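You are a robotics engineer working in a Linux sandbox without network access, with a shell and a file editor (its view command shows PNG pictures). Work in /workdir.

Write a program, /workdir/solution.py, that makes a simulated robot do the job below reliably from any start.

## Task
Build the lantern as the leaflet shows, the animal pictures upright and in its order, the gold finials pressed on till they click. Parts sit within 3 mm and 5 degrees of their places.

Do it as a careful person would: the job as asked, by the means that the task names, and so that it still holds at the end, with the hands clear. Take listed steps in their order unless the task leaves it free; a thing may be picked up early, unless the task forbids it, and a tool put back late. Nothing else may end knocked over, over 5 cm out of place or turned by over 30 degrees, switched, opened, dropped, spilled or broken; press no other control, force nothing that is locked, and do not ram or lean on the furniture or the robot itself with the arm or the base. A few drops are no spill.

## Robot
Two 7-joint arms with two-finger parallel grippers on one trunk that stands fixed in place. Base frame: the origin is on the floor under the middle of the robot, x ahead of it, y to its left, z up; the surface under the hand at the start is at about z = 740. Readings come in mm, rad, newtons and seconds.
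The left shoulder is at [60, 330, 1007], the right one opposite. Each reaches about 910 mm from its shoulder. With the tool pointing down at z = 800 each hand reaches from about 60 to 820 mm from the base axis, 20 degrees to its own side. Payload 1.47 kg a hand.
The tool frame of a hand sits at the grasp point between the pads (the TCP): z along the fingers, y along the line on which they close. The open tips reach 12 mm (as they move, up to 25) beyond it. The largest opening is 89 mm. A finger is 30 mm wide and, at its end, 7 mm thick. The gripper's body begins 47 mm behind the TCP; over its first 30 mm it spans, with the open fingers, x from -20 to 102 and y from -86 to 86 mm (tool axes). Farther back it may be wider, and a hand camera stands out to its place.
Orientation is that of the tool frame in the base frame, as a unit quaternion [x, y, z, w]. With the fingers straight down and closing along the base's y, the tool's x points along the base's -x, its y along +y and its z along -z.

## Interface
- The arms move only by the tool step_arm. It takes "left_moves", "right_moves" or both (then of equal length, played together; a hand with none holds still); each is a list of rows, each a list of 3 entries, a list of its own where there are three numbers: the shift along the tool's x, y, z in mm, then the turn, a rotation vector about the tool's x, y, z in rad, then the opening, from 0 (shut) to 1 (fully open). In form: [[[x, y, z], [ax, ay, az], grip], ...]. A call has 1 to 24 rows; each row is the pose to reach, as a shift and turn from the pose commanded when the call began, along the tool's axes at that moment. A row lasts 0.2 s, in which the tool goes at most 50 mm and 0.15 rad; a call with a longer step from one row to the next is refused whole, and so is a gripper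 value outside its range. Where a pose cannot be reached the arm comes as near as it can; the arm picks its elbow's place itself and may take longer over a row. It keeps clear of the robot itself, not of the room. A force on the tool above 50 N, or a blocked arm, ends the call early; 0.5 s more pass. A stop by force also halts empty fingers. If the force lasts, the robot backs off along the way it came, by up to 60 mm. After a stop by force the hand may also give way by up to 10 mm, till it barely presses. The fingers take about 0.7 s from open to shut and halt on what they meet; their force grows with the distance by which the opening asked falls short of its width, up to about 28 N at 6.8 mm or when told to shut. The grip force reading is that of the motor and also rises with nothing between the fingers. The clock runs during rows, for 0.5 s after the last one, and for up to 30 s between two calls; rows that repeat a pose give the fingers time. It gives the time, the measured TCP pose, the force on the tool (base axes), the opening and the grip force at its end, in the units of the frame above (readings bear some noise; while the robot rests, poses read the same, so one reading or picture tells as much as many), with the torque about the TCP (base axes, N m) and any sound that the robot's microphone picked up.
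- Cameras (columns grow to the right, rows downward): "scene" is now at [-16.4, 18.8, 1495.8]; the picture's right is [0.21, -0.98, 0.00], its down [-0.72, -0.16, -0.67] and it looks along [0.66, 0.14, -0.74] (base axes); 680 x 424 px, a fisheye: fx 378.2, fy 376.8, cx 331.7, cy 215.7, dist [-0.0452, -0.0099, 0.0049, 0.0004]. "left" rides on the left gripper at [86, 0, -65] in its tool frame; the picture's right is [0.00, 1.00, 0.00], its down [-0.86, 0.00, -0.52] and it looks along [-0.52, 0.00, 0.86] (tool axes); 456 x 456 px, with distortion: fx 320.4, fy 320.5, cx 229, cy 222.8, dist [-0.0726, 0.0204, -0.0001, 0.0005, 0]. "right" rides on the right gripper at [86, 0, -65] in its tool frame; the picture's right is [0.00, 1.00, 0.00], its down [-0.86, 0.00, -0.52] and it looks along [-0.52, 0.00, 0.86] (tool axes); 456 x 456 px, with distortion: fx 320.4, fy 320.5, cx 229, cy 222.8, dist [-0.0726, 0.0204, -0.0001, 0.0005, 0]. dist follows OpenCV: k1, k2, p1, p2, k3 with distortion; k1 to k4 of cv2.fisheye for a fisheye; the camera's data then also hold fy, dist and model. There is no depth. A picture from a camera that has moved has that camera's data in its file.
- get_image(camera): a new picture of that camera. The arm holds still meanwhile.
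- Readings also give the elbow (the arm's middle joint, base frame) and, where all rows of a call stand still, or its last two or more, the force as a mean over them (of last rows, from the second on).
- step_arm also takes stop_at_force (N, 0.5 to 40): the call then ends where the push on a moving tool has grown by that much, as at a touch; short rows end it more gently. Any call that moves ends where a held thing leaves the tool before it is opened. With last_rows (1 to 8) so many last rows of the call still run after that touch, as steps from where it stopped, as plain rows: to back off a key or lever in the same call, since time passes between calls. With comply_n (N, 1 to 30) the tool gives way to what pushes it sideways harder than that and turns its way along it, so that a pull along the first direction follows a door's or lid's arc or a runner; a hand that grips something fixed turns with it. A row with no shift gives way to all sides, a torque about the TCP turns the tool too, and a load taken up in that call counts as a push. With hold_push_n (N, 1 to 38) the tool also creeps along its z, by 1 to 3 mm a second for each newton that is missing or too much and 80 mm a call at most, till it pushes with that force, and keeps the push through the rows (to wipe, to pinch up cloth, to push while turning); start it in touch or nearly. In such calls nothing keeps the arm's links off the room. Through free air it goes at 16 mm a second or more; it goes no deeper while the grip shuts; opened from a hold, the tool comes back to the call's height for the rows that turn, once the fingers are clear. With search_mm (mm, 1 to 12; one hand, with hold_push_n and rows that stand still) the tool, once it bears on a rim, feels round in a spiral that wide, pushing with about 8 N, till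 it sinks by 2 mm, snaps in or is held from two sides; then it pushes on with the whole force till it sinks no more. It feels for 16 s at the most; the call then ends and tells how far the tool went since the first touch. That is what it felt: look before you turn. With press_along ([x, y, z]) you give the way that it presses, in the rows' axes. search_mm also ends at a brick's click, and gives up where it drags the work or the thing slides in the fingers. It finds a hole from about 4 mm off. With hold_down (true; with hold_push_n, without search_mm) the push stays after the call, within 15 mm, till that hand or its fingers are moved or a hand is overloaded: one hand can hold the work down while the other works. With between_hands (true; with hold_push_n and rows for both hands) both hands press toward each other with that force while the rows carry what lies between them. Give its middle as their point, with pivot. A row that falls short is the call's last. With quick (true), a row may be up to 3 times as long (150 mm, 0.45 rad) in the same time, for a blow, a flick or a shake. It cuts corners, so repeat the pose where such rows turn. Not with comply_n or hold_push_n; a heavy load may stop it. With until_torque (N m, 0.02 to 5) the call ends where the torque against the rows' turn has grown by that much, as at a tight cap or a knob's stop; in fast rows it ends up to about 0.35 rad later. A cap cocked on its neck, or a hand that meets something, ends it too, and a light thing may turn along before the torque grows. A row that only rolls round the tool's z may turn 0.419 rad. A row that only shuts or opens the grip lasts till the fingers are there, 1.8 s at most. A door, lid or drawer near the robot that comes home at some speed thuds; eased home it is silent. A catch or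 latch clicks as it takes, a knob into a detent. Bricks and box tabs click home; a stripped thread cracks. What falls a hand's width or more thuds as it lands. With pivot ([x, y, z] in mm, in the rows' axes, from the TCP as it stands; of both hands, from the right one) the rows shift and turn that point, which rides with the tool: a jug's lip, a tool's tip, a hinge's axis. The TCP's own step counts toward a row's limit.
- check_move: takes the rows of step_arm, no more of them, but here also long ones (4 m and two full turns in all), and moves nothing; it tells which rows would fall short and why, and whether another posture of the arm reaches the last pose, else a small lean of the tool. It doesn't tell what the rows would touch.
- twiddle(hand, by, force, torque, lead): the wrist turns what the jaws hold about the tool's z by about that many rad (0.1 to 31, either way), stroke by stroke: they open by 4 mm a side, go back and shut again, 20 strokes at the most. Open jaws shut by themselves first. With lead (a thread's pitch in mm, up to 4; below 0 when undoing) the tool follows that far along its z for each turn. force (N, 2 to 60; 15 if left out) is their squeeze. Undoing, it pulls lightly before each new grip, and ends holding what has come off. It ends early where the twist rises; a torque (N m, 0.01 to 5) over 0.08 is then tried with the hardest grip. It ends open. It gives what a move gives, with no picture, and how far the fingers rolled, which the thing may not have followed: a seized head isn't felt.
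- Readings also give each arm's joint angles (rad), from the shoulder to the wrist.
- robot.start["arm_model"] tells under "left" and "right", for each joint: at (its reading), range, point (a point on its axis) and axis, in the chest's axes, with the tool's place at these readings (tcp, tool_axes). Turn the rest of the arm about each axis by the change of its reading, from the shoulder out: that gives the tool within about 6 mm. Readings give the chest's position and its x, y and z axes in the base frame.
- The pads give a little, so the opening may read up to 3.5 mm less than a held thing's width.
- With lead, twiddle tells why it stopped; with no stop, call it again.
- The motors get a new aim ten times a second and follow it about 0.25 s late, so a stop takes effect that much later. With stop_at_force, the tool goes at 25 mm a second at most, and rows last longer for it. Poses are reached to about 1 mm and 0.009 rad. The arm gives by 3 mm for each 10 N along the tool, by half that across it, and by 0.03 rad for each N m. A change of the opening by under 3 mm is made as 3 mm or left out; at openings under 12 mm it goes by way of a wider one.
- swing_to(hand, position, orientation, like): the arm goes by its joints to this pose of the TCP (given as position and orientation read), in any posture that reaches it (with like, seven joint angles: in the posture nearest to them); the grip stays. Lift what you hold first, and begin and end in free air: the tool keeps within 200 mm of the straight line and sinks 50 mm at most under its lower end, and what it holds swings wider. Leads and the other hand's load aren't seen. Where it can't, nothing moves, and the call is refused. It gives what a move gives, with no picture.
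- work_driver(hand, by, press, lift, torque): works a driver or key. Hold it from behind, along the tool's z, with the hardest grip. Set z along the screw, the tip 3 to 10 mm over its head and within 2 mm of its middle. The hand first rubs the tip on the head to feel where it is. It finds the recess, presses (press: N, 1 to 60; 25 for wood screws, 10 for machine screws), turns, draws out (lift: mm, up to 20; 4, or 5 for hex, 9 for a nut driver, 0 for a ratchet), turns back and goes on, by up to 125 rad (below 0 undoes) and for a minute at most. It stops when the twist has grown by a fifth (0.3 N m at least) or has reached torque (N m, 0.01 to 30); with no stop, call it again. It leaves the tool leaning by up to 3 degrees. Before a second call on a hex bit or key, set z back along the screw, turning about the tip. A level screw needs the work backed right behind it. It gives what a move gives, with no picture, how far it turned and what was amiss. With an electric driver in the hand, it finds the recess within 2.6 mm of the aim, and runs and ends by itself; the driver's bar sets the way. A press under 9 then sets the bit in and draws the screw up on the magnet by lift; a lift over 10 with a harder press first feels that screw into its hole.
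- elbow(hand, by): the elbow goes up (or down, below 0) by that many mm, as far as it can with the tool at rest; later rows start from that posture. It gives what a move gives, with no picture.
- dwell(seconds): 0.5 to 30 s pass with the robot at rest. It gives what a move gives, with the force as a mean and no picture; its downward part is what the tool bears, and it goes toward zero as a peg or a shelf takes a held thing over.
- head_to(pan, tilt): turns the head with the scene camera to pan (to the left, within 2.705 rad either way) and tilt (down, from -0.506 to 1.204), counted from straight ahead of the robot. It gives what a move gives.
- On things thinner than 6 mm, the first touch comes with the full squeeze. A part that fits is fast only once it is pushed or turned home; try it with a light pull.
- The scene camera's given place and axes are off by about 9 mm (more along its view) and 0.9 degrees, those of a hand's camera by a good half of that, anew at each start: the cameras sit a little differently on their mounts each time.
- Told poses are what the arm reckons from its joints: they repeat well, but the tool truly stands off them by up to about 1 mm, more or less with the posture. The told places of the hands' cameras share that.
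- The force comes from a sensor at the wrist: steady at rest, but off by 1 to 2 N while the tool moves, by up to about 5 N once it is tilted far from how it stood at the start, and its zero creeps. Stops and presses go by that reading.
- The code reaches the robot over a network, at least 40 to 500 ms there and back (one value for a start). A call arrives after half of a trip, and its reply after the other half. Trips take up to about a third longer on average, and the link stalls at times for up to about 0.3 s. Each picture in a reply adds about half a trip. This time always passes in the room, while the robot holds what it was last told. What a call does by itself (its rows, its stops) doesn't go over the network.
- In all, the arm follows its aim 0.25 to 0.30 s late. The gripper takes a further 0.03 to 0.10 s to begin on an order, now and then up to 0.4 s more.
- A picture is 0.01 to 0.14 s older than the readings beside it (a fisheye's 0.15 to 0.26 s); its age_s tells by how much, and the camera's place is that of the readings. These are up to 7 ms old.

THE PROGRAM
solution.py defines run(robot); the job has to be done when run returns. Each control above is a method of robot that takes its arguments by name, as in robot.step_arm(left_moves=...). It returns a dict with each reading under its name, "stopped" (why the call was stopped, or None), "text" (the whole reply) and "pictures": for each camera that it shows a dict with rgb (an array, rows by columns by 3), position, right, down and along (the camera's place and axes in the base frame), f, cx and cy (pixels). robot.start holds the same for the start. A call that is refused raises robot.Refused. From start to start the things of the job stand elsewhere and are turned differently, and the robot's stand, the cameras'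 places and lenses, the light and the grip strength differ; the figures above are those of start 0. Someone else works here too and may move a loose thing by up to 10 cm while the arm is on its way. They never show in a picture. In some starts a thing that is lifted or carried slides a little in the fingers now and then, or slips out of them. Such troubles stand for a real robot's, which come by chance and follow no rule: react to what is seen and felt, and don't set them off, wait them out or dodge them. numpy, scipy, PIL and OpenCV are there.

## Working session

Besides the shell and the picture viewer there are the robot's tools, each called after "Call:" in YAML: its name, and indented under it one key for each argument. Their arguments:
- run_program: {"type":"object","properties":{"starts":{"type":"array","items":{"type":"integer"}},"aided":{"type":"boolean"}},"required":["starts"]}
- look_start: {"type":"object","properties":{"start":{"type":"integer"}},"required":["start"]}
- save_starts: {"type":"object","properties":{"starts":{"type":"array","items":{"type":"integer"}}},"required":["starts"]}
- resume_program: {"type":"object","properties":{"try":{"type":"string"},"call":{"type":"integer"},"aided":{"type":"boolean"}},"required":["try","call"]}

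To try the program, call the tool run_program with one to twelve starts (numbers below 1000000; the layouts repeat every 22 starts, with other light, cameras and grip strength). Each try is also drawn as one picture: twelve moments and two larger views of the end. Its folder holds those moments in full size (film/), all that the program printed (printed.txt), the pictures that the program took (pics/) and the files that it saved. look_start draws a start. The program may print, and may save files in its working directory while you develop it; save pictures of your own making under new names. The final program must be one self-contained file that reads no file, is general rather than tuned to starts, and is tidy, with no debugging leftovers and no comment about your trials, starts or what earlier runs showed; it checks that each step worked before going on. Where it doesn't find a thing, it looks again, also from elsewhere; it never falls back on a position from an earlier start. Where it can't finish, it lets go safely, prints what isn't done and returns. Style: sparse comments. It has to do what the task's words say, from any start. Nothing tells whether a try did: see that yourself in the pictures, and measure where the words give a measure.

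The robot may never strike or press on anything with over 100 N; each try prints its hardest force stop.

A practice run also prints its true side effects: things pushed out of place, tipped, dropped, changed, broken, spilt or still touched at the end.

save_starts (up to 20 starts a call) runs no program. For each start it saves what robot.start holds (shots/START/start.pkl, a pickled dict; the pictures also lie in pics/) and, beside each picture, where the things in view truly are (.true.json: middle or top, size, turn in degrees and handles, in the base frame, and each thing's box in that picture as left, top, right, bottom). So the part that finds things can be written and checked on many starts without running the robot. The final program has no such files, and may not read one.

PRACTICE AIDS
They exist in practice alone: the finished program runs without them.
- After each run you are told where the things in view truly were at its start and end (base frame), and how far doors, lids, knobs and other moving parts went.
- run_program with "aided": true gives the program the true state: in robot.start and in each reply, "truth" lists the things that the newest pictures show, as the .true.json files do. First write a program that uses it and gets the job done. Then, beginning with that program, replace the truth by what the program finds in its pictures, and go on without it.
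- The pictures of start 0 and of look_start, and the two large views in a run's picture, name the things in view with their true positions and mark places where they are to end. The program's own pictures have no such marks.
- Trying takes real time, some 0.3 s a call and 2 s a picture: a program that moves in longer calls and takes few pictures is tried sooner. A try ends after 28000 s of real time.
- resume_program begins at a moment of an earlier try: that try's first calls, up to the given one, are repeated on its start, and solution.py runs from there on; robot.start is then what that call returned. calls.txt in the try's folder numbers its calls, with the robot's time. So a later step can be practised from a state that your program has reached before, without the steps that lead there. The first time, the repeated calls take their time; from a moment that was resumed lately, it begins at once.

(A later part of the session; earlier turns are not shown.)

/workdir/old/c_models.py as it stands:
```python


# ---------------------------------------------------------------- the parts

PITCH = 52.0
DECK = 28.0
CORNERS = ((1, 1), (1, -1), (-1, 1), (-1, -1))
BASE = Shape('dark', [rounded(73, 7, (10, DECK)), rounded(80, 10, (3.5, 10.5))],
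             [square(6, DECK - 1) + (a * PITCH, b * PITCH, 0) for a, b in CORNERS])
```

```bash
cd /workdir && ls stage && wc -l stage/*.py && cat mk.sh lg.sh && cat stage/a_geo.py stage/b_vision.py
```

```text
a_geo.py
b_vision.py
c_models.py
d_arms.py
e_world.py
ed.py
exp1.py
f_plan.py
g_job.py
rp.py
t1.py
t2.py
t3.py
t4.py
t5.py
t6.py
x_dev.py
  182 stage/a_geo.py
  341 stage/b_vision.py
  197 stage/c_models.py
  158 stage/d_arms.py
  108 stage/e_world.py
    5 stage/ed.py
   27 stage/exp1.py
  203 stage/f_plan.py
  464 stage/g_job.py
   72 stage/rp.py
    6 stage/t1.py
    9 stage/t2.py
   21 stage/t3.py
    7 stage/t4.py
   15 stage/t5.py
   18 stage/t6.py
  118 stage/x_dev.py
 1951 total
#!/bin/bash
# ./mk.sh [dev]
cd /workdir/stage
cat a_geo.py b_vision.py c_models.py d_arms.py e_world.py f_plan.py g_job.py ${1:+x_dev.py} > /workdir/solution.py
python3 -m py_compile /workdir/solution.py && wc -l /workdir/solution.py
#!/bin/bash
# ./lg.sh RUN [from-pattern] [width]: log without calls
grep -v "^   [0-9]" runs/$1*/log.txt | sed -n "/${2:-table}/,\$p" | awk '/^ look/{l=$2; next} {sub(/^ /,""); print (l?"#"l" ":"") $0; l=""}' | sed -e 's/  */ /g; s/\[ /[/g; s/ \]/]/g; s/-0\. /0 /g; s/-0\.]/0]/g; s/ swell / sw /' | cut -c1-${3:-150}
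import re
from functools import lru_cache
from itertools import combinations, product

import cv2
import numpy as np
from scipy.spatial.transform import Rotation

TABLE = 740.0
FULL_GAP = 89.0
EX, EY, EZ = np.eye(3)
DOWN = np.diag([-1.0, 1.0, -1.0])
rad = np.radians


class Trouble(Exception):
    """A step did not work and may be tried again."""


class Lost(Trouble):
    """A part is not where it should be."""

    def __init__(self, part):
        super().__init__('it went astray')
        self.part = part


# ---------------------------------------------------------------- geometry

def vec(*v):
    return np.array(v, float)


def norm(v):
    return float(np.sqrt(np.dot(v, v)))


def unit(v):
    return np.asarray(v, float) / norm(v)


def cross(a, b):
    return vec(a[1] * b[2] - a[2] * b[1], a[2] * b[0] - a[0] * b[2], a[0] * b[1] - a[1] * b[0])


def rot(v):
    return cv2.Rodrigues(np.asarray(v, float))[0]


def rotvec(R):
    return Rotation.from_matrix(R).as_rotvec()


def wrap(a, period=2 * np.pi):
    return (a + period / 2) % period - period / 2


def angle(a, b):
    return float(np.arctan2(norm(cross(a, b)), np.dot(a, b)))


def align(a, b):
    """Rotation vector of the shortest turn that takes direction a to b."""
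    c = cross(a, b)
    return c / norm(c) * angle(a, b) if norm(c) > 1e-9 else np.zeros(3)


def heading(v):
    return float(np.arctan2(v[1], v[0]))


def pose(p=(0, 0, 0), R=None):
    T = np.eye(4)
    T[:3, 3] = p
    if R is not None:
        T[:3, :3] = R
    return T


def shift(x=0.0, y=0.0, z=0.0):
    return pose((x, y, z))


def turn(v):
    return pose(R=rot(v))


def level(p, yaw):
    return pose(p, rot(yaw * EZ))


def inv(T):
    return pose(-T[:3, :3].T @ T[:3, 3], T[:3, :3].T)


def apply(T, points):
    return np.asarray(points, float) @ T[:3, :3].T + T[:3, 3]


def pos(T):
    return T[:3, 3].copy()


def yaw_of(T):
    return heading(T[:3, 0])


def tilt_of(T):
    return angle(T[:3, 2], EZ)


def raised(T, dz):
    return shift(z=dz) @ T


def from_above(p, yaw, pitch=0.0, roll=0.0):
    """Tool pose with the camera side toward yaw; pitch > 0 lifts the camera side."""
    return pose(p, rot((yaw + np.pi) * EZ) @ DOWN @ rot(pitch * EY) @ rot(roll * EX))


def apart(A, B):
    return norm(pos(A) - pos(B)), norm(rotvec(A[:3, :3].T @ B[:3, :3]))


def between(A, B, step):
    """Poses on the straight way from A to B, at most `step` mm apart."""
    distance, bend = apart(A, B)
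    n = max(1, int(np.ceil(max(distance / step, bend / 0.12))))
    axis = rotvec(A[:3, :3].T @ B[:3, :3])
    return [pose(pos(A) + (pos(B) - pos(A)) * s, A[:3, :3] @ rot(axis * s)) for s in np.arange(1, n + 1) / n]


def spun(T, period, count):
    return [turn(period * k / count * EZ) @ T for k in range(count)]


def block(x, y, z):
    """Lowest and highest corner of a box; a single number stands for that far either way."""
    return np.array([(-s, s) if np.isscalar(s) else sorted(s) for s in (x, y, z)], float).T


def corners(b):
    return np.array([(x, y, z) for x in b[:, 0] for y in b[:, 1] for z in b[:, 2]])


def skin(blocks, spacing):
    """Points spread over the faces of boxes."""
    points = []
    for low, high in blocks:
        step = max(spacing, (high - low).max() / 10)
        grid = np.stack(np.meshgrid(*[np.linspace(a, b, int(np.ceil((b - a) / step)) + 1)
                                      for a, b in zip(low, high)]), -1).reshape(-1, 3)
        points.append(grid[((grid == low) | (grid == high)).any(1)])
    return np.vstack(points)


class Boxes:
    """Boxes in the room, given as groups of (blocks, pose)."""

    def __init__(self, groups):
        items = [(b, T) for blocks, T in groups for b in blocks]
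        self.axes = np.array([T[:3, :3] for _, T in items]).reshape(-1, 3, 3)
        self.middle = np.array([apply(T, b.mean(0)) for b, T in items]).reshape(-1, 1, 3)
        self.half = np.array([(b[1] - b[0]) / 2 for b, _ in items]).reshape(-1, 1, 3)

    def distances(self, points, which=slice(None)):
        out = np.abs((points - self.middle[which]) @ self.axes[which]) - self.half[which]
        return np.sqrt((np.maximum(out, 0) ** 2).sum(-1)) + np.minimum(out.max(-1), 0)

    def gaps(self, points, radii=0.0, enough=40.0):
        """For each box its distance from the balls around the points, counted up to `enough`."""
        middle = (points.min(0) + points.max(0)) / 2
        near = self.distances(middle)[:, 0] < norm(points.max(0) - middle) + np.max(radii) + enough
        return np.r_[np.minimum((self.distances(points, near) - radii).min(1), enough), enough]

    def cut(self, origin, points, grow=1.0):
        """Which of the lines from origin to the points meet a box."""
        start = (origin - self.middle) @ self.axes
        step = (points - origin) @ self.axes + 1e-9
        a, b = (-self.half - grow - start) / step, (self.half + grow - start) / step
        enter, leave = np.minimum(a, b).max(-1), np.maximum(a, b).min(-1)
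        return ((enter < leave) & (enter < 1) & (enter > 0)).any(0)


# ---------------------------------------------------------------- pictures

class View:
    """A picture and the pose of its camera: a told pose and a correction to it."""

    def __init__(self, picture, told, camera, hands):
        self.rgb = np.asarray(picture['rgb'], np.float32)
        self.told, self.camera, self.hands = told, camera, hands
        self.focal = vec(picture['f'], picture.get('fy', picture['f']))
        self.centre = vec(picture['cx'], picture['cy'])
        self.dist = np.r_[picture.get('dist', []), np.zeros(5)][:5]
        self.fisheye = picture.get('model') == 'fisheye'
        self.size = self.rgb.shape[1::-1]
        self.channels = {}
        logs = np.log(cv2.GaussianBlur(self.rgb, (0, 0), 0.7) + 6).transpose(2, 0, 1)
        self.tones = np.stack([logs[0] - logs[1], logs[1] - logs[2], logs.mean(0)], -1)
        self.tones -= camera.wood_tone(self.tones[::3, ::3].reshape(-1, 3))
        light = self.tones[..., 2]
        self.tones[..., 1] += 0.12 * np.maximum(light, -0.8) + 0.3 * np.clip(light - 0.25, 0, 0.4)

    @property
    def T(self):
        return self.told @ self.camera.fix

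    def pixels(self, P):
        """Pixels of points given in the camera's frame."""
        xy = P[:, :2] / np.maximum(P[:, 2:], 1.0)
        r2 = (xy ** 2).sum(1, keepdims=True) + 1e-12
        k = self.dist
        if self.fisheye:
            t2 = np.arctan(np.sqrt(r2)) ** 2
            xy = xy * np.sqrt(t2 / r2) * (1 + t2 * (k[0] + t2 * (k[1] + t2 * (k[2] + t2 * k[3]))))
        else:
            r2 = np.minimum(r2, 1.5)
            xy = (xy * (1 + r2 * (k[0] + r2 * (k[1] + r2 * k[4])) + 2 * (k[2] * xy[:, 1:] + k[3] * xy[:, :1]))
                  + r2 * vec(k[3], k[2]))
        return xy * self.focal + self.centre

    def project(self, points):
        return self.pixels(apply(inv(self.T), np.reshape(points, (-1, 3))))

    def on_level(self, uv, z):
        """Where the pixels' rays meet the height z."""
        K = np.array([[self.focal[0], 0, self.centre[0]], [0, self.focal[1], self.centre[1]], [0, 0, 1]])
        uv = np.array(uv, float).reshape(-1, 1, 2)
        xy = cv2.fisheye.undistortPoints(uv, K, self.dist[:4]) if self.fisheye else cv2.undistortPoints(uv, K, self.dist)
        rays = np.c_[xy.reshape(-1, 2), np.ones(len(uv))] @ self.T[:3, :3].T
        return pos(self.T) + rays * (z - self.T[2, 3]) / np.minimum(rays[:, 2:], -1e-3)

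    def inside(self, uv, margin=0):
        return ((uv >= margin) & (uv <= np.array(self.size) - 1 - margin)).all(-1)

    def paint(self, solids):
        """Mask of convex solids, each given by its corners in the camera's frame."""
        canvas = np.zeros(self.size[::-1], np.uint8)
        for P in solids:
            P = P[P[:, 2] > 5]
            if len(P) > 3:
                outline = cv2.convexHull(np.clip(self.pixels(P) * 8, -3e4, 3e4).astype(np.int32))
                cv2.fillConvexPoly(canvas, outline, 1, shift=3)
        return canvas

    def clear(self, groups, z):
        """Mask of the pixels that see down to the height z past the hands and the groups of (blocks, pose)."""
        width, height = (n // 4 for n in self.size)
        uv = np.stack(np.meshgrid(np.arange(width), np.arange(height)), -1) * 4 + 1.5
        hidden = Boxes(self.hands + groups).cut(pos(self.T), self.on_level(uv, z), 3.0)
        return cv2.resize(np.float32(~hidden).reshape(height, width), self.size, interpolation=cv2.INTER_NEAREST)

    def channel(self, colour):
        """A picture that is near 1 on things of that colour and near 0 on the table."""
        if colour not in self.channels:
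            self.channels[colour] = np.float32(COLOURS[colour](*self.tones.transpose(2, 0, 1)))
        return self.channels[colour]


class Camera:
    """What has been learnt about a camera: how it sits on its mount and how it sees the table's wood."""

    def __init__(self):
        self.fix = np.eye(4)
        self.wood = vec(0.28, 0.46, 4.5)
        self.settled = False

    def wood_tone(self, tones):
        spread = vec(0.07, 0.12, 1.0) if self.settled else vec(0.17, 0.24, 0.9)
        wooden = (np.abs(tones - self.wood) < spread).all(1)
        if wooden.mean() < 0.06:
            return self.wood
        tone = np.median(tones[wooden], 0)
        if not self.settled:
            self.wood, self.settled = tone, True
        return tone


class Shape:
    """Convex solids whose outline is looked for, with the rims of holes in them and the creases round their tops."""

    def __init__(self, colour, solids, blocks, rims=(), creases=()):
        self.colour, self.blocks = colour, blocks
        groups = [np.asarray(g, float) for g in (*solids, *rims, *creases)]
        self.points = np.vstack(groups)
        ends = np.cumsum([0] + [len(g) for g in groups])
        index = [np.arange(a, b) for a, b in zip(ends, ends[1:])]
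        self.solids, marks = index[:len(solids)], index[len(solids):]
        self.rims, self.creases = marks[:len(rims)], marks[len(rims):]
        self.middle = (self.points.min(0) + self.points.max(0)) / 2


def lathe(profile, sides=32):
    t = (np.arange(sides) + 0.5) * 2 * np.pi / sides
    return np.vstack([np.c_[r * np.cos(t), r * np.sin(t), np.full(sides, z)] for r, z in profile])


def square(half, z):
    return np.array([(half, half, z), (-half, half, z), (-half, -half, z), (half, -half, z)], float)


def rounded(half, radius, levels):
    t = np.linspace(0, np.pi / 2, 6)
    arc = np.c_[np.cos(t), np.sin(t)] * radius + half - radius
    ring = np.vstack([arc, arc[::-1] * (-1, 1), -arc, arc[::-1] * (1, -1)])
    return np.vstack([np.c_[ring, np.full(len(ring), z)] for z in levels])


def along_loop(view, P, loop, spacing):
    """Evenly spaced points of a closed loop: their two corners, blend and outward pixel normal."""
    uv = view.pixels(P[loop])
    edge = np.roll(uv, -1, 0) - uv
    length = np.hypot(*edge.T) + 1e-9
    ends = np.cumsum(length)
    count = int(min(ends[-1] / spacing, 600))
    at = (np.arange(count) + 0.5) * ends[-1] / max(count, 1)
    k = np.searchsorted(ends, at)
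    part = 1 - (ends[k] - at) / length[k]
    a, b = loop[k], np.roll(loop, -1)[k]
    blend = part * P[a, 2] / (part * P[a, 2] + (1 - part) * P[b, 2])
    side = np.sign((uv[:, 0] * edge[:, 1] - uv[:, 1] * edge[:, 0]).sum())
    return a, b, blend, side * np.c_[edge[k, 1], -edge[k, 0]] / length[k, None]


def find_edges(image, uv, normal, reach):
    """Where along each normal the image falls most steeply, and by how much."""
    steps = np.arange(-reach - 1.5, reach + 1.6, 0.5)
    side = np.c_[-normal[:, 1], normal[:, 0]]
    profile = 0
    for k in (-1, 0, 1):
        at = ((uv + k * side)[:, None] + normal[:, None] * steps[None, :, None]).astype(np.float32)
        profile = profile + cv2.remap(image, at[..., 0], at[..., 1], cv2.INTER_CUBIC,
                                      borderMode=cv2.BORDER_REPLICATE) / 3
    fall, steps = profile[:, :-4] - profile[:, 4:], steps[2:-2]
    if fall.ndim == 3:
        fall = 2 * np.linalg.norm(fall, axis=2)
    peak = (fall[:, 1:-1] >= fall[:, :-2]) & (fall[:, 1:-1] >= fall[:, 2:])
    k = np.argmax(peak * fall[:, 1:-1] * np.exp(-0.5 * (steps[1:-1] / reach) ** 2), 1) + 1
    rows = np.arange(len(uv))
    a, b, c = fall[rows, k - 1], fall[rows, k], fall[rows, k + 1]
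    return steps[k] + 0.25 * np.clip((a - c) / np.minimum(a - 2 * b + c, -1e-6), -1, 1), b * peak[rows, k - 1]


class Sight:
    """A shape as one view should show it, among things (shape, pose) that may hide its edges.

    From close by the creases count too, and a long edge counts no more than a short one.
    """

    def __init__(self, view, shape, others=(), close=False):
        self.view, self.shape, self.close = view, shape, close
        self.screens = Boxes(view.hands + [(s.blocks, T) for s, T in others])
        self.alike = Boxes([(s.blocks, T) for s, T in others if s.colour == shape.colour])

    def loops(self, P):
        """Each loop of corners with its sort and the picture in which it shows."""
        view, shape = self.view, self.shape
        for sort, loops, image in (('outline', shape.solids, view.channel(shape.colour)),
                                   ('rim', shape.rims, view.channel('hole')),
                                   ('crease', shape.creases * self.close, view.rgb / 90)):
            for loop in loops:
                if P[loop, 2].min() > 5:
                    yield sort, loop, image

    def measure(self, M, reach):
        """Find the edges near where they lie when the shape's pose in the camera's frame is M."""
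        view, shape = self.view, self.shape
        P = apply(M, shape.points)
        found = [np.zeros((0, 8))]
        for sort, loop, image in self.loops(P):
            outer, rest = sort == 'outline', [P[s] for s in shape.solids if s is not loop]
            if outer:
                loop = loop[cv2.convexHull(np.float32(P[loop, :2] / P[loop, 2:]), returnPoints=False).ravel()]
            a, b, blend, normal = along_loop(view, P, loop, 2.0)
            points = P[a] + (P[b] - P[a]) * blend[:, None]
            uv = view.pixels(points)
            keep = np.flatnonzero(view.inside(uv, 5))
            if outer:
                for solids, outs in ((rest, (0, 2)), ([P[c] for c in shape.creases * self.close], (-1.5, -4))):
                    covered = view.paint(solids)
                    for out in outs:
                        u, v = np.rint(uv[keep] + out * normal[keep]).astype(int).T
                        keep = keep[covered[v, u] == 0]
            hidden = self.screens.cut(pos(view.T), apply(view.T, points[keep]))
            keep = keep[~(hidden | outer & self.alike.cut(pos(view.T), apply(view.T, 5 * points[keep])))]
            if len(keep):
                offset, strength = find_edges(image, uv[keep], normal[keep], reach)
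                place = (uv[keep] * normal[keep]).sum(1) + offset
                found.append(np.c_[a[keep], b[keep], blend[keep], normal[keep], place, strength,
                                   np.full(len(keep), outer)])
        found = np.vstack(found)
        first, second = found[:, :2].T.astype(int)
        a, b = shape.points[first], shape.points[second]
        self.points, self.normal, self.place = a + (b - a) * found[:, 2:3], found[:, 3:5], found[:, 5]
        self.outer = found[:, 7]
        self.share = np.minimum(1, 8 / np.bincount(first)[first]) if self.close else np.ones(len(found))
        self.weight = np.clip((found[:, 6] - 0.06) / 0.14, 0, 1) * (0.5 + 0.5 * self.outer)

    def errors(self, M):
        return (self.view.pixels(apply(M, self.points)) * self.normal).sum(1) - self.place

    def evidence(self, T, shifts, upright=1.0):
        """For each shift of the pose T, how plainly the edges then show; those upright in the picture may count less."""
        M = inv(self.view.T) @ T
        self.measure(M, 2)
        weight = self.share * (self.normal ** 2 @ (upright, 1))
        if not len(weight):
            return np.zeros(len(shifts))
        P = apply(M, self.points) + (shifts @ self.view.T[:3, :3])[:, None]
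        uv = self.view.pixels(P.reshape(-1, 3)).reshape(len(shifts), -1, 2)

        def fall(image):
            a, b = (cv2.remap(image, np.float32(uv + k * self.normal), None, cv2.INTER_LINEAR) for k in (-1, 1))
            return a - b

        step = np.linalg.norm(fall(self.view.tones), axis=2)
        colour = fall(self.view.channel(self.shape.colour))
        colour = np.where(self.outer, above(colour), np.abs(colour))
        step, colour = step / (step + 0.15), colour / (colour + 0.3)
        shown = np.where(self.outer, colour * (0.5 + step), step + colour)
        return (shown * self.view.inside(uv, 2)) @ weight


class Fit:
    """Adjusts x, zero beforehand give or take sigma, till the sights lie on the pictures' edges.

    poses(x) gives for each sight its shape's pose in the camera's frame. Blur may swell its outline a little.
    """

    def __init__(self, sights, poses, sigma, reach, start=()):
        n, shapes = len(sigma), list(dict.fromkeys(s.shape for s in sights))
        sigma = np.r_[sigma, np.full(len(shapes), 0.3)]
        x = np.zeros(len(sigma))
        x[:len(start)] = start / sigma[:len(start)]

        def errors(y):
            y = y * sigma
            return np.concatenate([s.errors(M) + y[n + shapes.index(s.shape)] * s.outer
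                                   for s, M in zip(sights, poses(y[:n]))])

        for reach in [r for r in (30, 22, 15, 10, 7, 5, 3, 2, 2) if r <= reach + 1]:
            for sight, M in zip(sights, poses((x * sigma)[:n])):
                sight.measure(M, reach)
            weight, share = np.hstack([(s.weight, s.share) for s in sights])
            e = errors(x)
            J = np.column_stack([(errors(x + 0.01 * d) - e) / 0.01 for d in np.eye(len(x))])
            dx = np.zeros(len(x))
            for scale in (0.7 * reach, 0.4 * reach, 0.25 * reach, 0.25 * reach):
                w = weight * share / (1 + ((e + J @ dx) / scale) ** 2) ** 2
                H = J.T @ (J * w[:, None]) + np.eye(len(x))
                dx = -np.linalg.solve(H, J.T @ (w * e) + x)
            x += dx
        self.x, self.swell = (x * sigma)[:n], (x * sigma)[n]
        self.spread = (np.sqrt(np.diag(np.linalg.inv(H))) * sigma)[:n]
        good = (np.abs(e + J @ dx) < 1.2) & (weight > 0.1)
        self.count = int(good.sum())
        self.score = good @ share / max(share.sum(), 12)


def nudge(x):
    return pose(x[:3], rot(x[3:6]))


class Search:
    """Looks over a whole view, at a coarse scale, for a shape in one of its resting poses."""

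    def __init__(self, view, shape, rests, groups):
        self.view, self.shape, self.rests = view, shape, rests
        outline = apply(rests[0], shape.points)
        self.width, self.height = norm(np.ptp(outline, axis=0)), apply(rests[0], shape.middle)[2]
        pixels = self.width * view.focal[0] / max(1.2 * (view.T[2, 3] - self.height), 60)
        self.shrink = int(np.clip(np.ceil(pixels / 75), 1, 8))
        clear = view.clear(groups, outline[:, 2].max())
        self.image, self.clear = (cv2.resize(i, None, fx=1 / self.shrink, fy=1 / self.shrink, interpolation=cv2.INTER_AREA)
                                  for i in (np.minimum(view.channel(shape.colour), 1) * clear, clear))

    def correlate(self, T, span):
        """Slide T over its level, by up to span pixels, to where the shape stands out most.

        Gives by how much it stands out, the share of it that is in view and the pose.
        """
        P = apply(inv(self.view.T) @ T, self.shape.points)
        uv = (self.view.pixels(P) + 0.5) / self.shrink - 0.5
        ring = int(np.clip(np.ptp(uv, axis=0).min() / 6, 2, 4))
        low = np.floor(uv.min(0)).astype(int) - ring - 1
        size = np.ceil(uv.max(0)).astype(int) + ring + 2 - low
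        if size.max() > 300 or P[:, 2].min() < 20:
            return 0.0, 0.0, T
        inner = np.zeros(size[::-1], np.uint8)
        for solid in self.shape.solids:
            cv2.fillConvexPoly(inner, cv2.convexHull(np.rint((uv[solid] - low) * 8).astype(np.int32)), 1, shift=3)
        outer = cv2.dilate(inner, np.ones((2 * ring + 1,) * 2, np.uint8)) - inner
        inner -= cv2.erode(inner, np.ones((2 * ring + 3,) * 2, np.uint8))
        move = np.array([[1, 0, span - low[0]], [0, 1, span - low[1]]], float)
        windows = [cv2.warpAffine(i, move, tuple(int(n) for n in size + 2 * span)) for i in (self.image, self.clear)]
        (around, rim), (within, share) = ([cv2.matchTemplate(w, np.float32(mask) / max(int(mask.sum()), 1), cv2.TM_CCORR)
                                           for w in windows] for mask in (outer, inner))
        _, contrast, _, (u, v) = cv2.minMaxLoc(within / np.maximum(share, 0.6) - around / np.maximum(rim, 0.2))
        middle = apply(T, self.shape.middle)
        there = self.view.on_level(self.view.project(middle) + (vec(u, v) - span) * self.shrink, middle[2])[0]
        return contrast, float(share[v, u]), shift(*(there - middle)) @ T

    def candidates(self, allowed):
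        v, u = np.nonzero(cv2.blur(self.image, (2, 2)) > 0.35)
        if not len(u):
            return []
        seeds = self.view.on_level((np.c_[u, v] + 0.5) * self.shrink - 0.5, self.height)
        seeds = seeds[allowed(seeds)]
        _, cell, counts = np.unique(np.floor(seeds[:, :2] / (0.5 * self.width + 15)) @ (1, 1000), False, True, True)
        found = []
        for k in np.argsort(-counts)[:40]:
            seed = seeds[cell == k].mean(0)
            span = int(0.4 * self.width * self.view.focal[0] / self.shrink / norm(seed - pos(self.view.T))) + 3
            for reach in (span, span // 3 + 2):
                contrast, _, T = max((self.correlate(shift(*(seed - apply(rest, self.shape.middle))[:2]) @ rest, reach)
                                      for rest in self.rests), key=lambda c: c[0])
                seed = apply(T, self.shape.middle)
                if contrast < 0.1 or not allowed(seed[None])[0]:
                    break
            else:
                found.append((contrast, T))
        return found
```

```bash
cd /workdir && cat stage/c_models.py stage/d_arms.py
```

```text
# ---------------------------------------------------------------- the parts

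def above(x):
    return np.maximum(x, 0)


def toward(rg, gb, hue, start=0.0, width=0.1):
    """How far tones lie from `start` of the way to a hue, less what lies off to its side."""
    size = norm(hue)
    along, aside = (rg * hue[0] + gb * hue[1]) / size, np.abs(rg * hue[1] - gb * hue[0]) / size
    return ((along - 2.5 * above(aside - width)) / size - start) / (1 - start)


# Each takes red over green, green over blue and lightness, as logarithms less those of the table.
COLOURS = {
    'dark': lambda rg, gb, light: (1 - np.exp(light)) / 0.55,
    'hole': lambda rg, gb, light: -light,
    'stain': lambda rg, gb, light: above(toward(rg, gb, (-0.02, -0.33), 0.1, 0.2) - above(-gb - 0.5) / 0.2),
    'paper': lambda rg, gb, light: above(np.minimum(toward(rg, gb, (-0.18, -0.18), 0.25), 1) - above(-rg - 0.3) / 0.12
                                         - above(-light - 0.2) / 0.3),
    'sky': lambda rg, gb, light: above(toward(rg, gb, (-0.55, -0.53), 0.5)),
    'wax': lambda rg, gb, light: above(-rg / 0.15 - above(-rg - 0.25) / 0.07 - above(-gb - 0.3) / 0.15
                                       - above(-light - 0.45) / 0.3),
    'red': lambda rg, gb, light: above(rg - 0.4 * above(gb) - 0.08) / 0.55,
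    'gold': lambda rg, gb, light: above(toward(rg, gb, (0.08, 0.7), 0.1, 0.15)),
    'green': lambda rg, gb, light: above(toward(rg, gb, (-0.62, -0.1), 0.15, 0.2)),
    'rabbit': lambda rg, gb, light: above(toward(rg, gb, (-0.01, 0.38), 0.1, 0.06)),
    'cat': lambda rg, gb, light: above(toward(rg, gb, (0.28, 0.45), 0.1, 0.08)),
    'dog': lambda rg, gb, light: above(toward(rg, gb, (-0.38, -0.78), 0.45)),
    'bear': lambda rg, gb, light: above(toward(rg, gb, (0.14, -0.62), 0.4)),
}

PITCH = 52.0
DECK = 28.0
CORNERS = ((1, 1), (1, -1), (-1, 1), (-1, -1))
BASE = Shape('dark', [rounded(73.2, 7.3, (10, 27.2)), rounded(79.9, 10.4, (3.3, 10.1))],
             [block(73, 73, (0, DECK)), block(80, 80, (0, 11))],
             [square(6, 26.4) + (a * PITCH, b * PITCH, 0) for a, b in CORNERS])
CANDLE = Shape('wax', [lathe([(19, 0), (19, 50)])], [block(18, 18, (0, 50)), block(5, 5, (50, 75))],
               creases=[lathe([(19, 50)])])
POST = Shape('red', [corners(block(9, 9, (17, 136))), corners(block(5.6, 5.6, (0, 17))),
                     lathe([(4, 136), (4, 155), (2, 158)], 16)],
             [block(9, 9, (17, 136)), block(5.6, 5.6, (0, 17)), block(4, 4, (136, 158))],
             creases=[square(9, 136)])
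SHEET = block(47, 1.5, (0, 96))
PANES = {name: Shape(name, [corners(SHEET)], [SHEET], creases=[square(1, 96) * (47, 1.5, 1)])
         for name in ('rabbit', 'dog', 'cat', 'bear')}
BARS = [block(42, 6, (0, 22)), block(47, 1.5, (0, 22))]
END = np.array([(42, -6, 22), (42, -1.5, 22), (47, -1.5, 22), (47, 1.5, 22), (42, 1.5, 22), (42, 6, 22)])
RAIL = Shape('red', [corners(b) for b in BARS], BARS, creases=[np.vstack([END, END * (-1, -1, 1)])])
FRAME = Shape('stain', [rounded(66, 7, (0, 10))],
              [block(66, (s * 36, s * 66), (0, 10)) for s in (1, -1)] +
              [block((s * 36, s * 66), 36, (0, 10)) for s in (1, -1)],
              creases=[rounded(66, 7, [9.6]), square(36.3, 9.7)])
FINIAL = Shape('gold', [lathe([(9, 0), (9, 17.5), (7.5, 19.5), (5, 22.5), (1.5, 25)])], [block(9, 9, (0, 25))])
ROOF = Shape('green', [np.vstack([square(42, 9), square(42, 12), square(27, 19)]),
                       np.vstack([square(27, 19), square(17, 29)]), np.vstack([square(17, 29), square(11, 38)])],
             [block(35, 35, (0, 9)), block(42, 42, (9, 16)), block(30, 30, (16, 23)), block(20, 20, (23, 33)),
              block(13, 13, (33, 38)), block(10, 10, (38, 61))])

POST_SPACING = 50.0
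PANE_SPACING = 120.0
POST_ROW = Shape('red', [POST.points[s] + (k * POST_SPACING, 0, 0) for k in (-1.5, -0.5, 0.5, 1.5) for s in POST.solids[::2]],
                 [block(84, 9, (0, 158))])


def plain(colour, *blocks):
    return Shape(colour, [corners(b) for b in blocks], blocks)


LEAFLET = plain('paper', block((0, 3), 210, (0, 299)))
CARTON = Shape('red', [corners(block(149, 93, (0, 55)))], [block(156, 100, (0, 60)), block(178, 115, (0, 12))])
PAD = plain('sky', block(155, 106, (0, 10)))
RACK = plain(None, block(108, 25, (0, 26)))
STAND = plain(None, block(118, 25, (0, 20)))
REST = plain(None, block(45, 45, (0, 16)))


def pinch(low, pitch, x=0.0, y=0.0):
    """Tool pose over a standing part, with the fingertips down to the height `low` at (x, y)."""
    height = low + 13 * abs(np.sin(rad(pitch))) + 10 * np.cos(rad(pitch))
    return from_above((x, y, height), 0, rad(pitch)) @ shift(z=-15)


def pinches(low, pitches, cost=0.0, x=0.0, y=0.0):
    return [(cost + abs(p) / 12 + (p < 0), pinch(low, p, x, y)) for p in pitches]


def across(radius, at, pitches):
    """Grips from above on a round part that lies with its x axis up."""
    return [(cost, pose((-radius, 0, at), rot(np.pi / 2 * EY)) @ turn(a * EZ) @ grip)
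            for cost, grip in pinches(2.5, pitches) for a in (0, np.pi)]


def slant(radius, at):
    """A grip that suits a round part both lying with its x axis up and standing."""
    return from_above((1.5 - radius, 0, at), 0, rad(-30)) @ shift(15, 0, -25)


class Kind:
    """A sort of part. Its places are poses on the base; it meets its neighbours `entry` mm above them.

    It goes in with `push` N. `askew` holds the turns, about its own axes, that the closing jaws may give it.
    """

    def __init__(self, shape, places, sides, rests, grips, width, opening, entry, push, askew=()):
        self.shape, self.places, self.rests = shape, places, rests
        self.turns = spun(np.eye(4), 2 * np.pi, sides)
        self.grips = sorted(grips, key=lambda g: g[0])
        self.width, self.opening, self.entry, self.push = width, opening, entry, push
        self.ledge = min(entry, 22)
        self.release = min(opening, width + 11)
        self.askew = [(0.0, np.eye(4))] + [(2 + norm(a) / 6, shift(*shape.middle) @ turn(rad(a)) @ shift(*-shape.middle))
                                           for a in sorted(askew, key=norm)]


def standing(z, period, count):
    return spun(shift(z=TABLE + z), period, count)


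def lying(radius):
    return spun(shift(z=TABLE + radius) @ turn(-np.pi / 2 * EY), 2 * np.pi, 12)


def on_corners(z):
    return [shift(a * PITCH, b * PITCH, z) for a, b in CORNERS]


def on_sides(z):
    """Front, right, back and left."""
    return spun(level((-PITCH, 0, z), np.pi / 2), 2 * np.pi, 4)


PANE_GRIPS = (pinches(60, (0, 15, -15)) + pinches(66, (15, 25), 1, 12) + pinches(68, (-15,), 1.5, -15) +
              pinches(62, (0, -10), 1.5, 10) + pinches(72, (-15,), 2, 20) + pinches(62, (-45,), 0, 33) +
              pinches(70, (-30,), 2.5, 32) + pinches(74, (-30,), 5, 42) + pinches(76, (-10,), 5, 14))
KINDS = {
    'candle': Kind(CANDLE, [shift(z=10)], 12, standing(0, 1, 1), pinches(24, (0, 15, -15, 30)), 38, 62, 18, 9),
    'post': Kind(POST, on_corners(11), 4, standing(9, np.pi / 2, 3),
                 pinches(97, (0, 15, -15, 25)) + pinches(110, (15, -15, 25, -25), 1.5), 18, 32, 17, 11),
    **{name: Kind(PANES[name], [place], 2, standing(6, np.pi, 12), PANE_GRIPS, 3, 28, 141, 5)
       for name, place in zip(('rabbit', 'dog', 'cat', 'bear'), on_sides(DECK))},
    'rail': Kind(RAIL, on_sides(124), 2, standing(0, np.pi, 12), pinches(3.5, (0, 15, -15, 25, -25, 35)), 12, 30, 45, 5,
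                 [(a, 0, 0) for a in (12, -12, 22, -22)]),
    'frame': Kind(FRAME, [shift(z=147)], 4, standing(16, np.pi / 2, 6),
                  pinches(1, (0,), y=51) + pinches(1, (0,), y=-51), 30, 52, 22, 8),
    'finial': Kind(FINIAL, on_corners(157), 8, lying(9),
                   across(9, 10, (0, 15, -15, 30)) + [(0.0, slant(9, 11)), (1.5, slant(9, 13.5))], 17.5, 34, 12, 8,
                   [(a, 0, b) for a in (0, 25, -25) for b in (0, 10, -10) if a or b]),
    'roof': Kind(ROOF, [shift(z=148)], 4, standing(0, np.pi / 2, 6),
                 [(cost + a / 45, turn(rad(a) * EZ) @ g) for cost, g in pinches(40, (0, 15, -15, 25)) for a in (0, 45)],
                 20, 44, 9, 6),
}

MOUNT = pose((86, 0, -65), rot(rad(-31.15) * EY) @ rot(rad(90) * EZ))


def reach_of_tips(gap):
    return 25 - 0.003 * max(gap - 24, 0) ** 2


def finger_blocks(gap):
    tip, half = reach_of_tips(gap), gap / 2
    outer = 50 - 0.11 * gap
    links = ((15, 0, 7, 0, 12), (15, 0, 12, 12, 40), (13, 3, 23, 38, 54), (11, 6, 36, 47, 66), (11, 6, outer, 57, 82))
    return [block(x, (s * (half + a), s * (half + b)), (tip - c, tip - d)) for s in (1, -1) for x, a, b, c, d in links]


def finger_plate(half, end, radius, faces):
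    t = np.linspace(0, np.pi / 2, 5)
    arc = np.c_[half - radius + radius * np.cos(t), end - radius + radius * np.sin(t)]
    ring = np.vstack([arc, arc * (-1, 1), [(half, end - 30), (-half, end - 30)]])
    return np.vstack([np.c_[ring[:, 0], np.full(len(ring), y), ring[:, 1]] for y in faces])


PLATES = [finger_plate(14.5, 10.85, 3.3, (44.7, 46.6)), finger_plate(15.6, 12.0, 3.9, (46.6, 51.6))]
OPEN_TIPS = Shape('dark', PLATES + [p * (1, -1, 1) for p in PLATES], [])
KNUCKLES = [block(30, 90, (-40, -12)), block(30, (53.5, 90), (-40, 0)), block(30, (-53.5, -90), (-40, 0))]
BODY = [block(27, 52, (-90, -46)), block(38, 52, (-190, -90)), block((-60, -32), 16, (-120, -82)),
        block((68, 104), 15, (-100, -60)), block((30, 80), 9, (-135, -88))]


def hand_blocks(gap):
    return finger_blocks(gap) + BODY


@lru_cache(None)
def hand_points(gap, spacing):
    """Points on the hand, and how much room each wants."""
    t = np.linspace(0, np.pi / 2, 4)
    arc = np.r_[np.c_[11.6 + 4 * np.cos(t), 4 * np.sin(t) - 4], [(0, 0), (6, 0), (15.6, -8)]]
    tips = np.array([(a * x, b * (gap / 2 + y), reach_of_tips(gap) + z)
                     for x, z in arc for y in (0, 3.5, 7) for a, b in CORNERS])
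    rest = skin([b for b in finger_blocks(gap) if b[1, 2] < reach_of_tips(gap)] + BODY, spacing)
    return np.vstack([tips, rest]), np.r_[np.zeros(len(tips)), np.full(len(rest), 2.0)]


# ---------------------------------------------------------------- arms

class Chain:
    """Forward and inverse kinematics of one arm."""

    def __init__(self, model, chest):
        self.at = np.array(model['at'])
        self.low, self.high = np.array(model['range']).T
        self.points = np.array(model['point']) + chest
        self.axes = np.array([unit(a) for a in model['axis']])
        self.tool = pose(np.array(model['tcp']) + chest, rot(rotvec(np.array(model['tool_axes']).T)))
        self.shoulder = self.points[0]
        self.hand = np.sign(self.axes[0][2])

    def forward(self, q):
        R, t = np.eye(3), np.zeros(3)
        points, axes = np.empty((7, 3)), np.empty((7, 3))
        for i in range(7):
            points[i], axes[i] = R @ self.points[i] + t, R @ self.axes[i]
            R = R @ rot(self.axes[i] * (q[i] - self.at[i]))
            t = points[i] - R @ self.points[i]
        return pose(t, R) @ self.tool, points, axes

    def solve(self, T, q, steps=25):
        """Joint angles for T with the elbow up, the last joint unbounded; None if out of reach."""
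        q = np.array(q, float)
        for i in range(steps):
            now, points, axes = self.forward(q)
            e = np.r_[(pos(T) - pos(now)) / 300, cv2.Rodrigues(T[:3, :3] @ now[:3, :3].T)[0].ravel()]
            if norm(e) < 1e-3 and i > 1:
                return q
            J = np.vstack([np.cross(axes, pos(now) - points).T / 300, axes.T])
            back = J.T @ np.linalg.inv(J @ J.T + 1e-4 * np.eye(6))
            relax = np.zeros(7)
            relax[2] = -0.5 * q[2] * (i < 8)
            dq = back @ (e - J @ relax) + relax
            q += dq * min(1.0, 0.6 / (np.abs(dq).max() + 1e-9))
            q[:6] = np.clip(q[:6], self.low[:6] + 0.03, self.high[:6] - 0.03)
            q[3] = max(q[3], 0.62)
        return None

    def posture(self, T):
        """The usual posture for T, or None."""
        out = pos(T) - 250 * T[:3, 2] - self.shoulder
        if norm(out) > 730:
            return None
        q = vec(self.hand * heading(out), 0.3, 0, 1.6, 0, 1.25, 0)
        now = self.forward(q)[0]
        q[6] = -self.hand * wrap(heading(rot(-align(-EZ, T[:3, 2])) @ T[:3, 0]) - yaw_of(now))
        q = self.solve(T, q)
        if q is None or abs(wrap(q[6])) > self.high[6] - 0.12:
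            return None
        return np.r_[q[:6], wrap(q[6])]


class Arm:
    """One arm, and the part that it holds: `grip` is the tool's pose in the part's frame, `slid` how far it has sunk."""

    def __init__(self, bot, name):
        start = bot.robot.start
        self.bot, self.name = bot, name
        self.chain = Chain(start['arm_model'][name], np.array(start['chest position']))
        self.part, self.grip, self.width, self.slid = None, None, 0.0, 0.0
        self.read(start)
        self.aim = self.at
        self.opening = min(FULL_GAP, self.gap)

    def read(self, reply):
        self.at = pose(reply[self.name + '_position'],
                       Rotation.from_quat(reply[self.name + '_orientation']).as_matrix())
        self.q = np.array(reply[self.name + '_joint angles'])
        self.gap = reply[self.name + '_finger_gap']
        self.force, self.moment = np.array(reply[self.name + '_force']), np.array(reply[self.name + '_moment'])
        if self.part:
            self.part.T = self.at @ inv(self.grip)

    def check_hold(self):
        if self.part and self.gap < self.width / 2:
            part, self.part, self.aim = self.part, None, self.at
            raise Lost(part)

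    def send(self, poses, **options):
        """One step_arm call through absolute poses; tells why it stopped, if it did."""
        steps = [inv(self.aim) @ T for T in poses]
        grip = float(np.clip(self.opening / FULL_GAP, 0, 1))
        rows = [[pos(S).tolist(), rotvec(S[:3, :3]).tolist(), grip] for S in steps]
        stopped = self.bot.call('step_arm', **{self.name + '_moves': rows}, **options)['stopped']
        self.aim = poses[-1] if options and not stopped else self.at
        return stopped

    def move(self, goal, step=40.0, within=2.0):
        for _ in range(3):
            poses = between(self.aim, goal, step)
            for k in range(0, len(poses), 24):
                stopped = self.send(poses[k:k + 24])
                if stopped:
                    raise Trouble('the %s arm was stopped: %s' % (self.name, stopped))
            distance, bend = apart(self.at, goal)
            if distance < within and bend < 0.015:
                return
        if distance > 4 or bend > 0.04:
            raise Trouble('the %s arm fell %.0f mm short' % (self.name, distance))

    def feel(self, goal, force, step):
        """Go straight down on the goal till something pushes back; tells whether it did."""
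        poses, before = between(raised(goal, self.aim[2, 3] - goal[2, 3]), goal, step), self.force
        for k in range(0, len(poses), 24):
            if self.send(poses[k:k + 24], stop_at_force=force) or self.force[2] - before[2] > force:
                return True
        return False

    def withdraw(self, way):
        """Shift the tool by a vector, slowly at first."""
        goal = shift(*way) @ self.at
        self.send([shift(*(way * k ** 2 / 64)) @ self.aim for k in range(1, 9)])
        if apart(self.at, goal)[0] > 4:
            self.move(goal)

    def swing(self, T, q):
        stopped = self.bot.call('swing_to', hand=self.name, position=pos(T).tolist(), like=q.tolist(),
                                orientation=Rotation.from_matrix(T[:3, :3]).as_quat().tolist())['stopped']
        self.aim = self.at if stopped else T
        if stopped:
            raise Trouble('the %s arm was stopped: %s' % (self.name, stopped))

    def jaws(self, opening):
        if opening != self.opening:
            self.opening = opening
            self.send([self.aim])

    def let_go(self, opening):
        self.part = None
        self.jaws(opening)


class Bot:
    def __init__(self, robot):
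        self.robot = robot
        self.arms = Arm(self, 'left'), Arm(self, 'right')
        self.clicks = 0

    def other(self, arm):
        return self.arms[arm is self.arms[0]]

    def call(self, name, **arguments):
        try:
            reply = getattr(self.robot, name)(**arguments)
        except self.robot.Refused as refusal:
            raise Trouble('%s was refused: %s' % (name, refusal)) from None
        self.clicks += len(re.findall(r'heard:.*(?:snap|click)', reply['text']))
        if 'left_position' in reply:
            for arm in self.arms:
                arm.read(reply)
            for arm in self.arms:
                arm.check_hold()
        return reply
```

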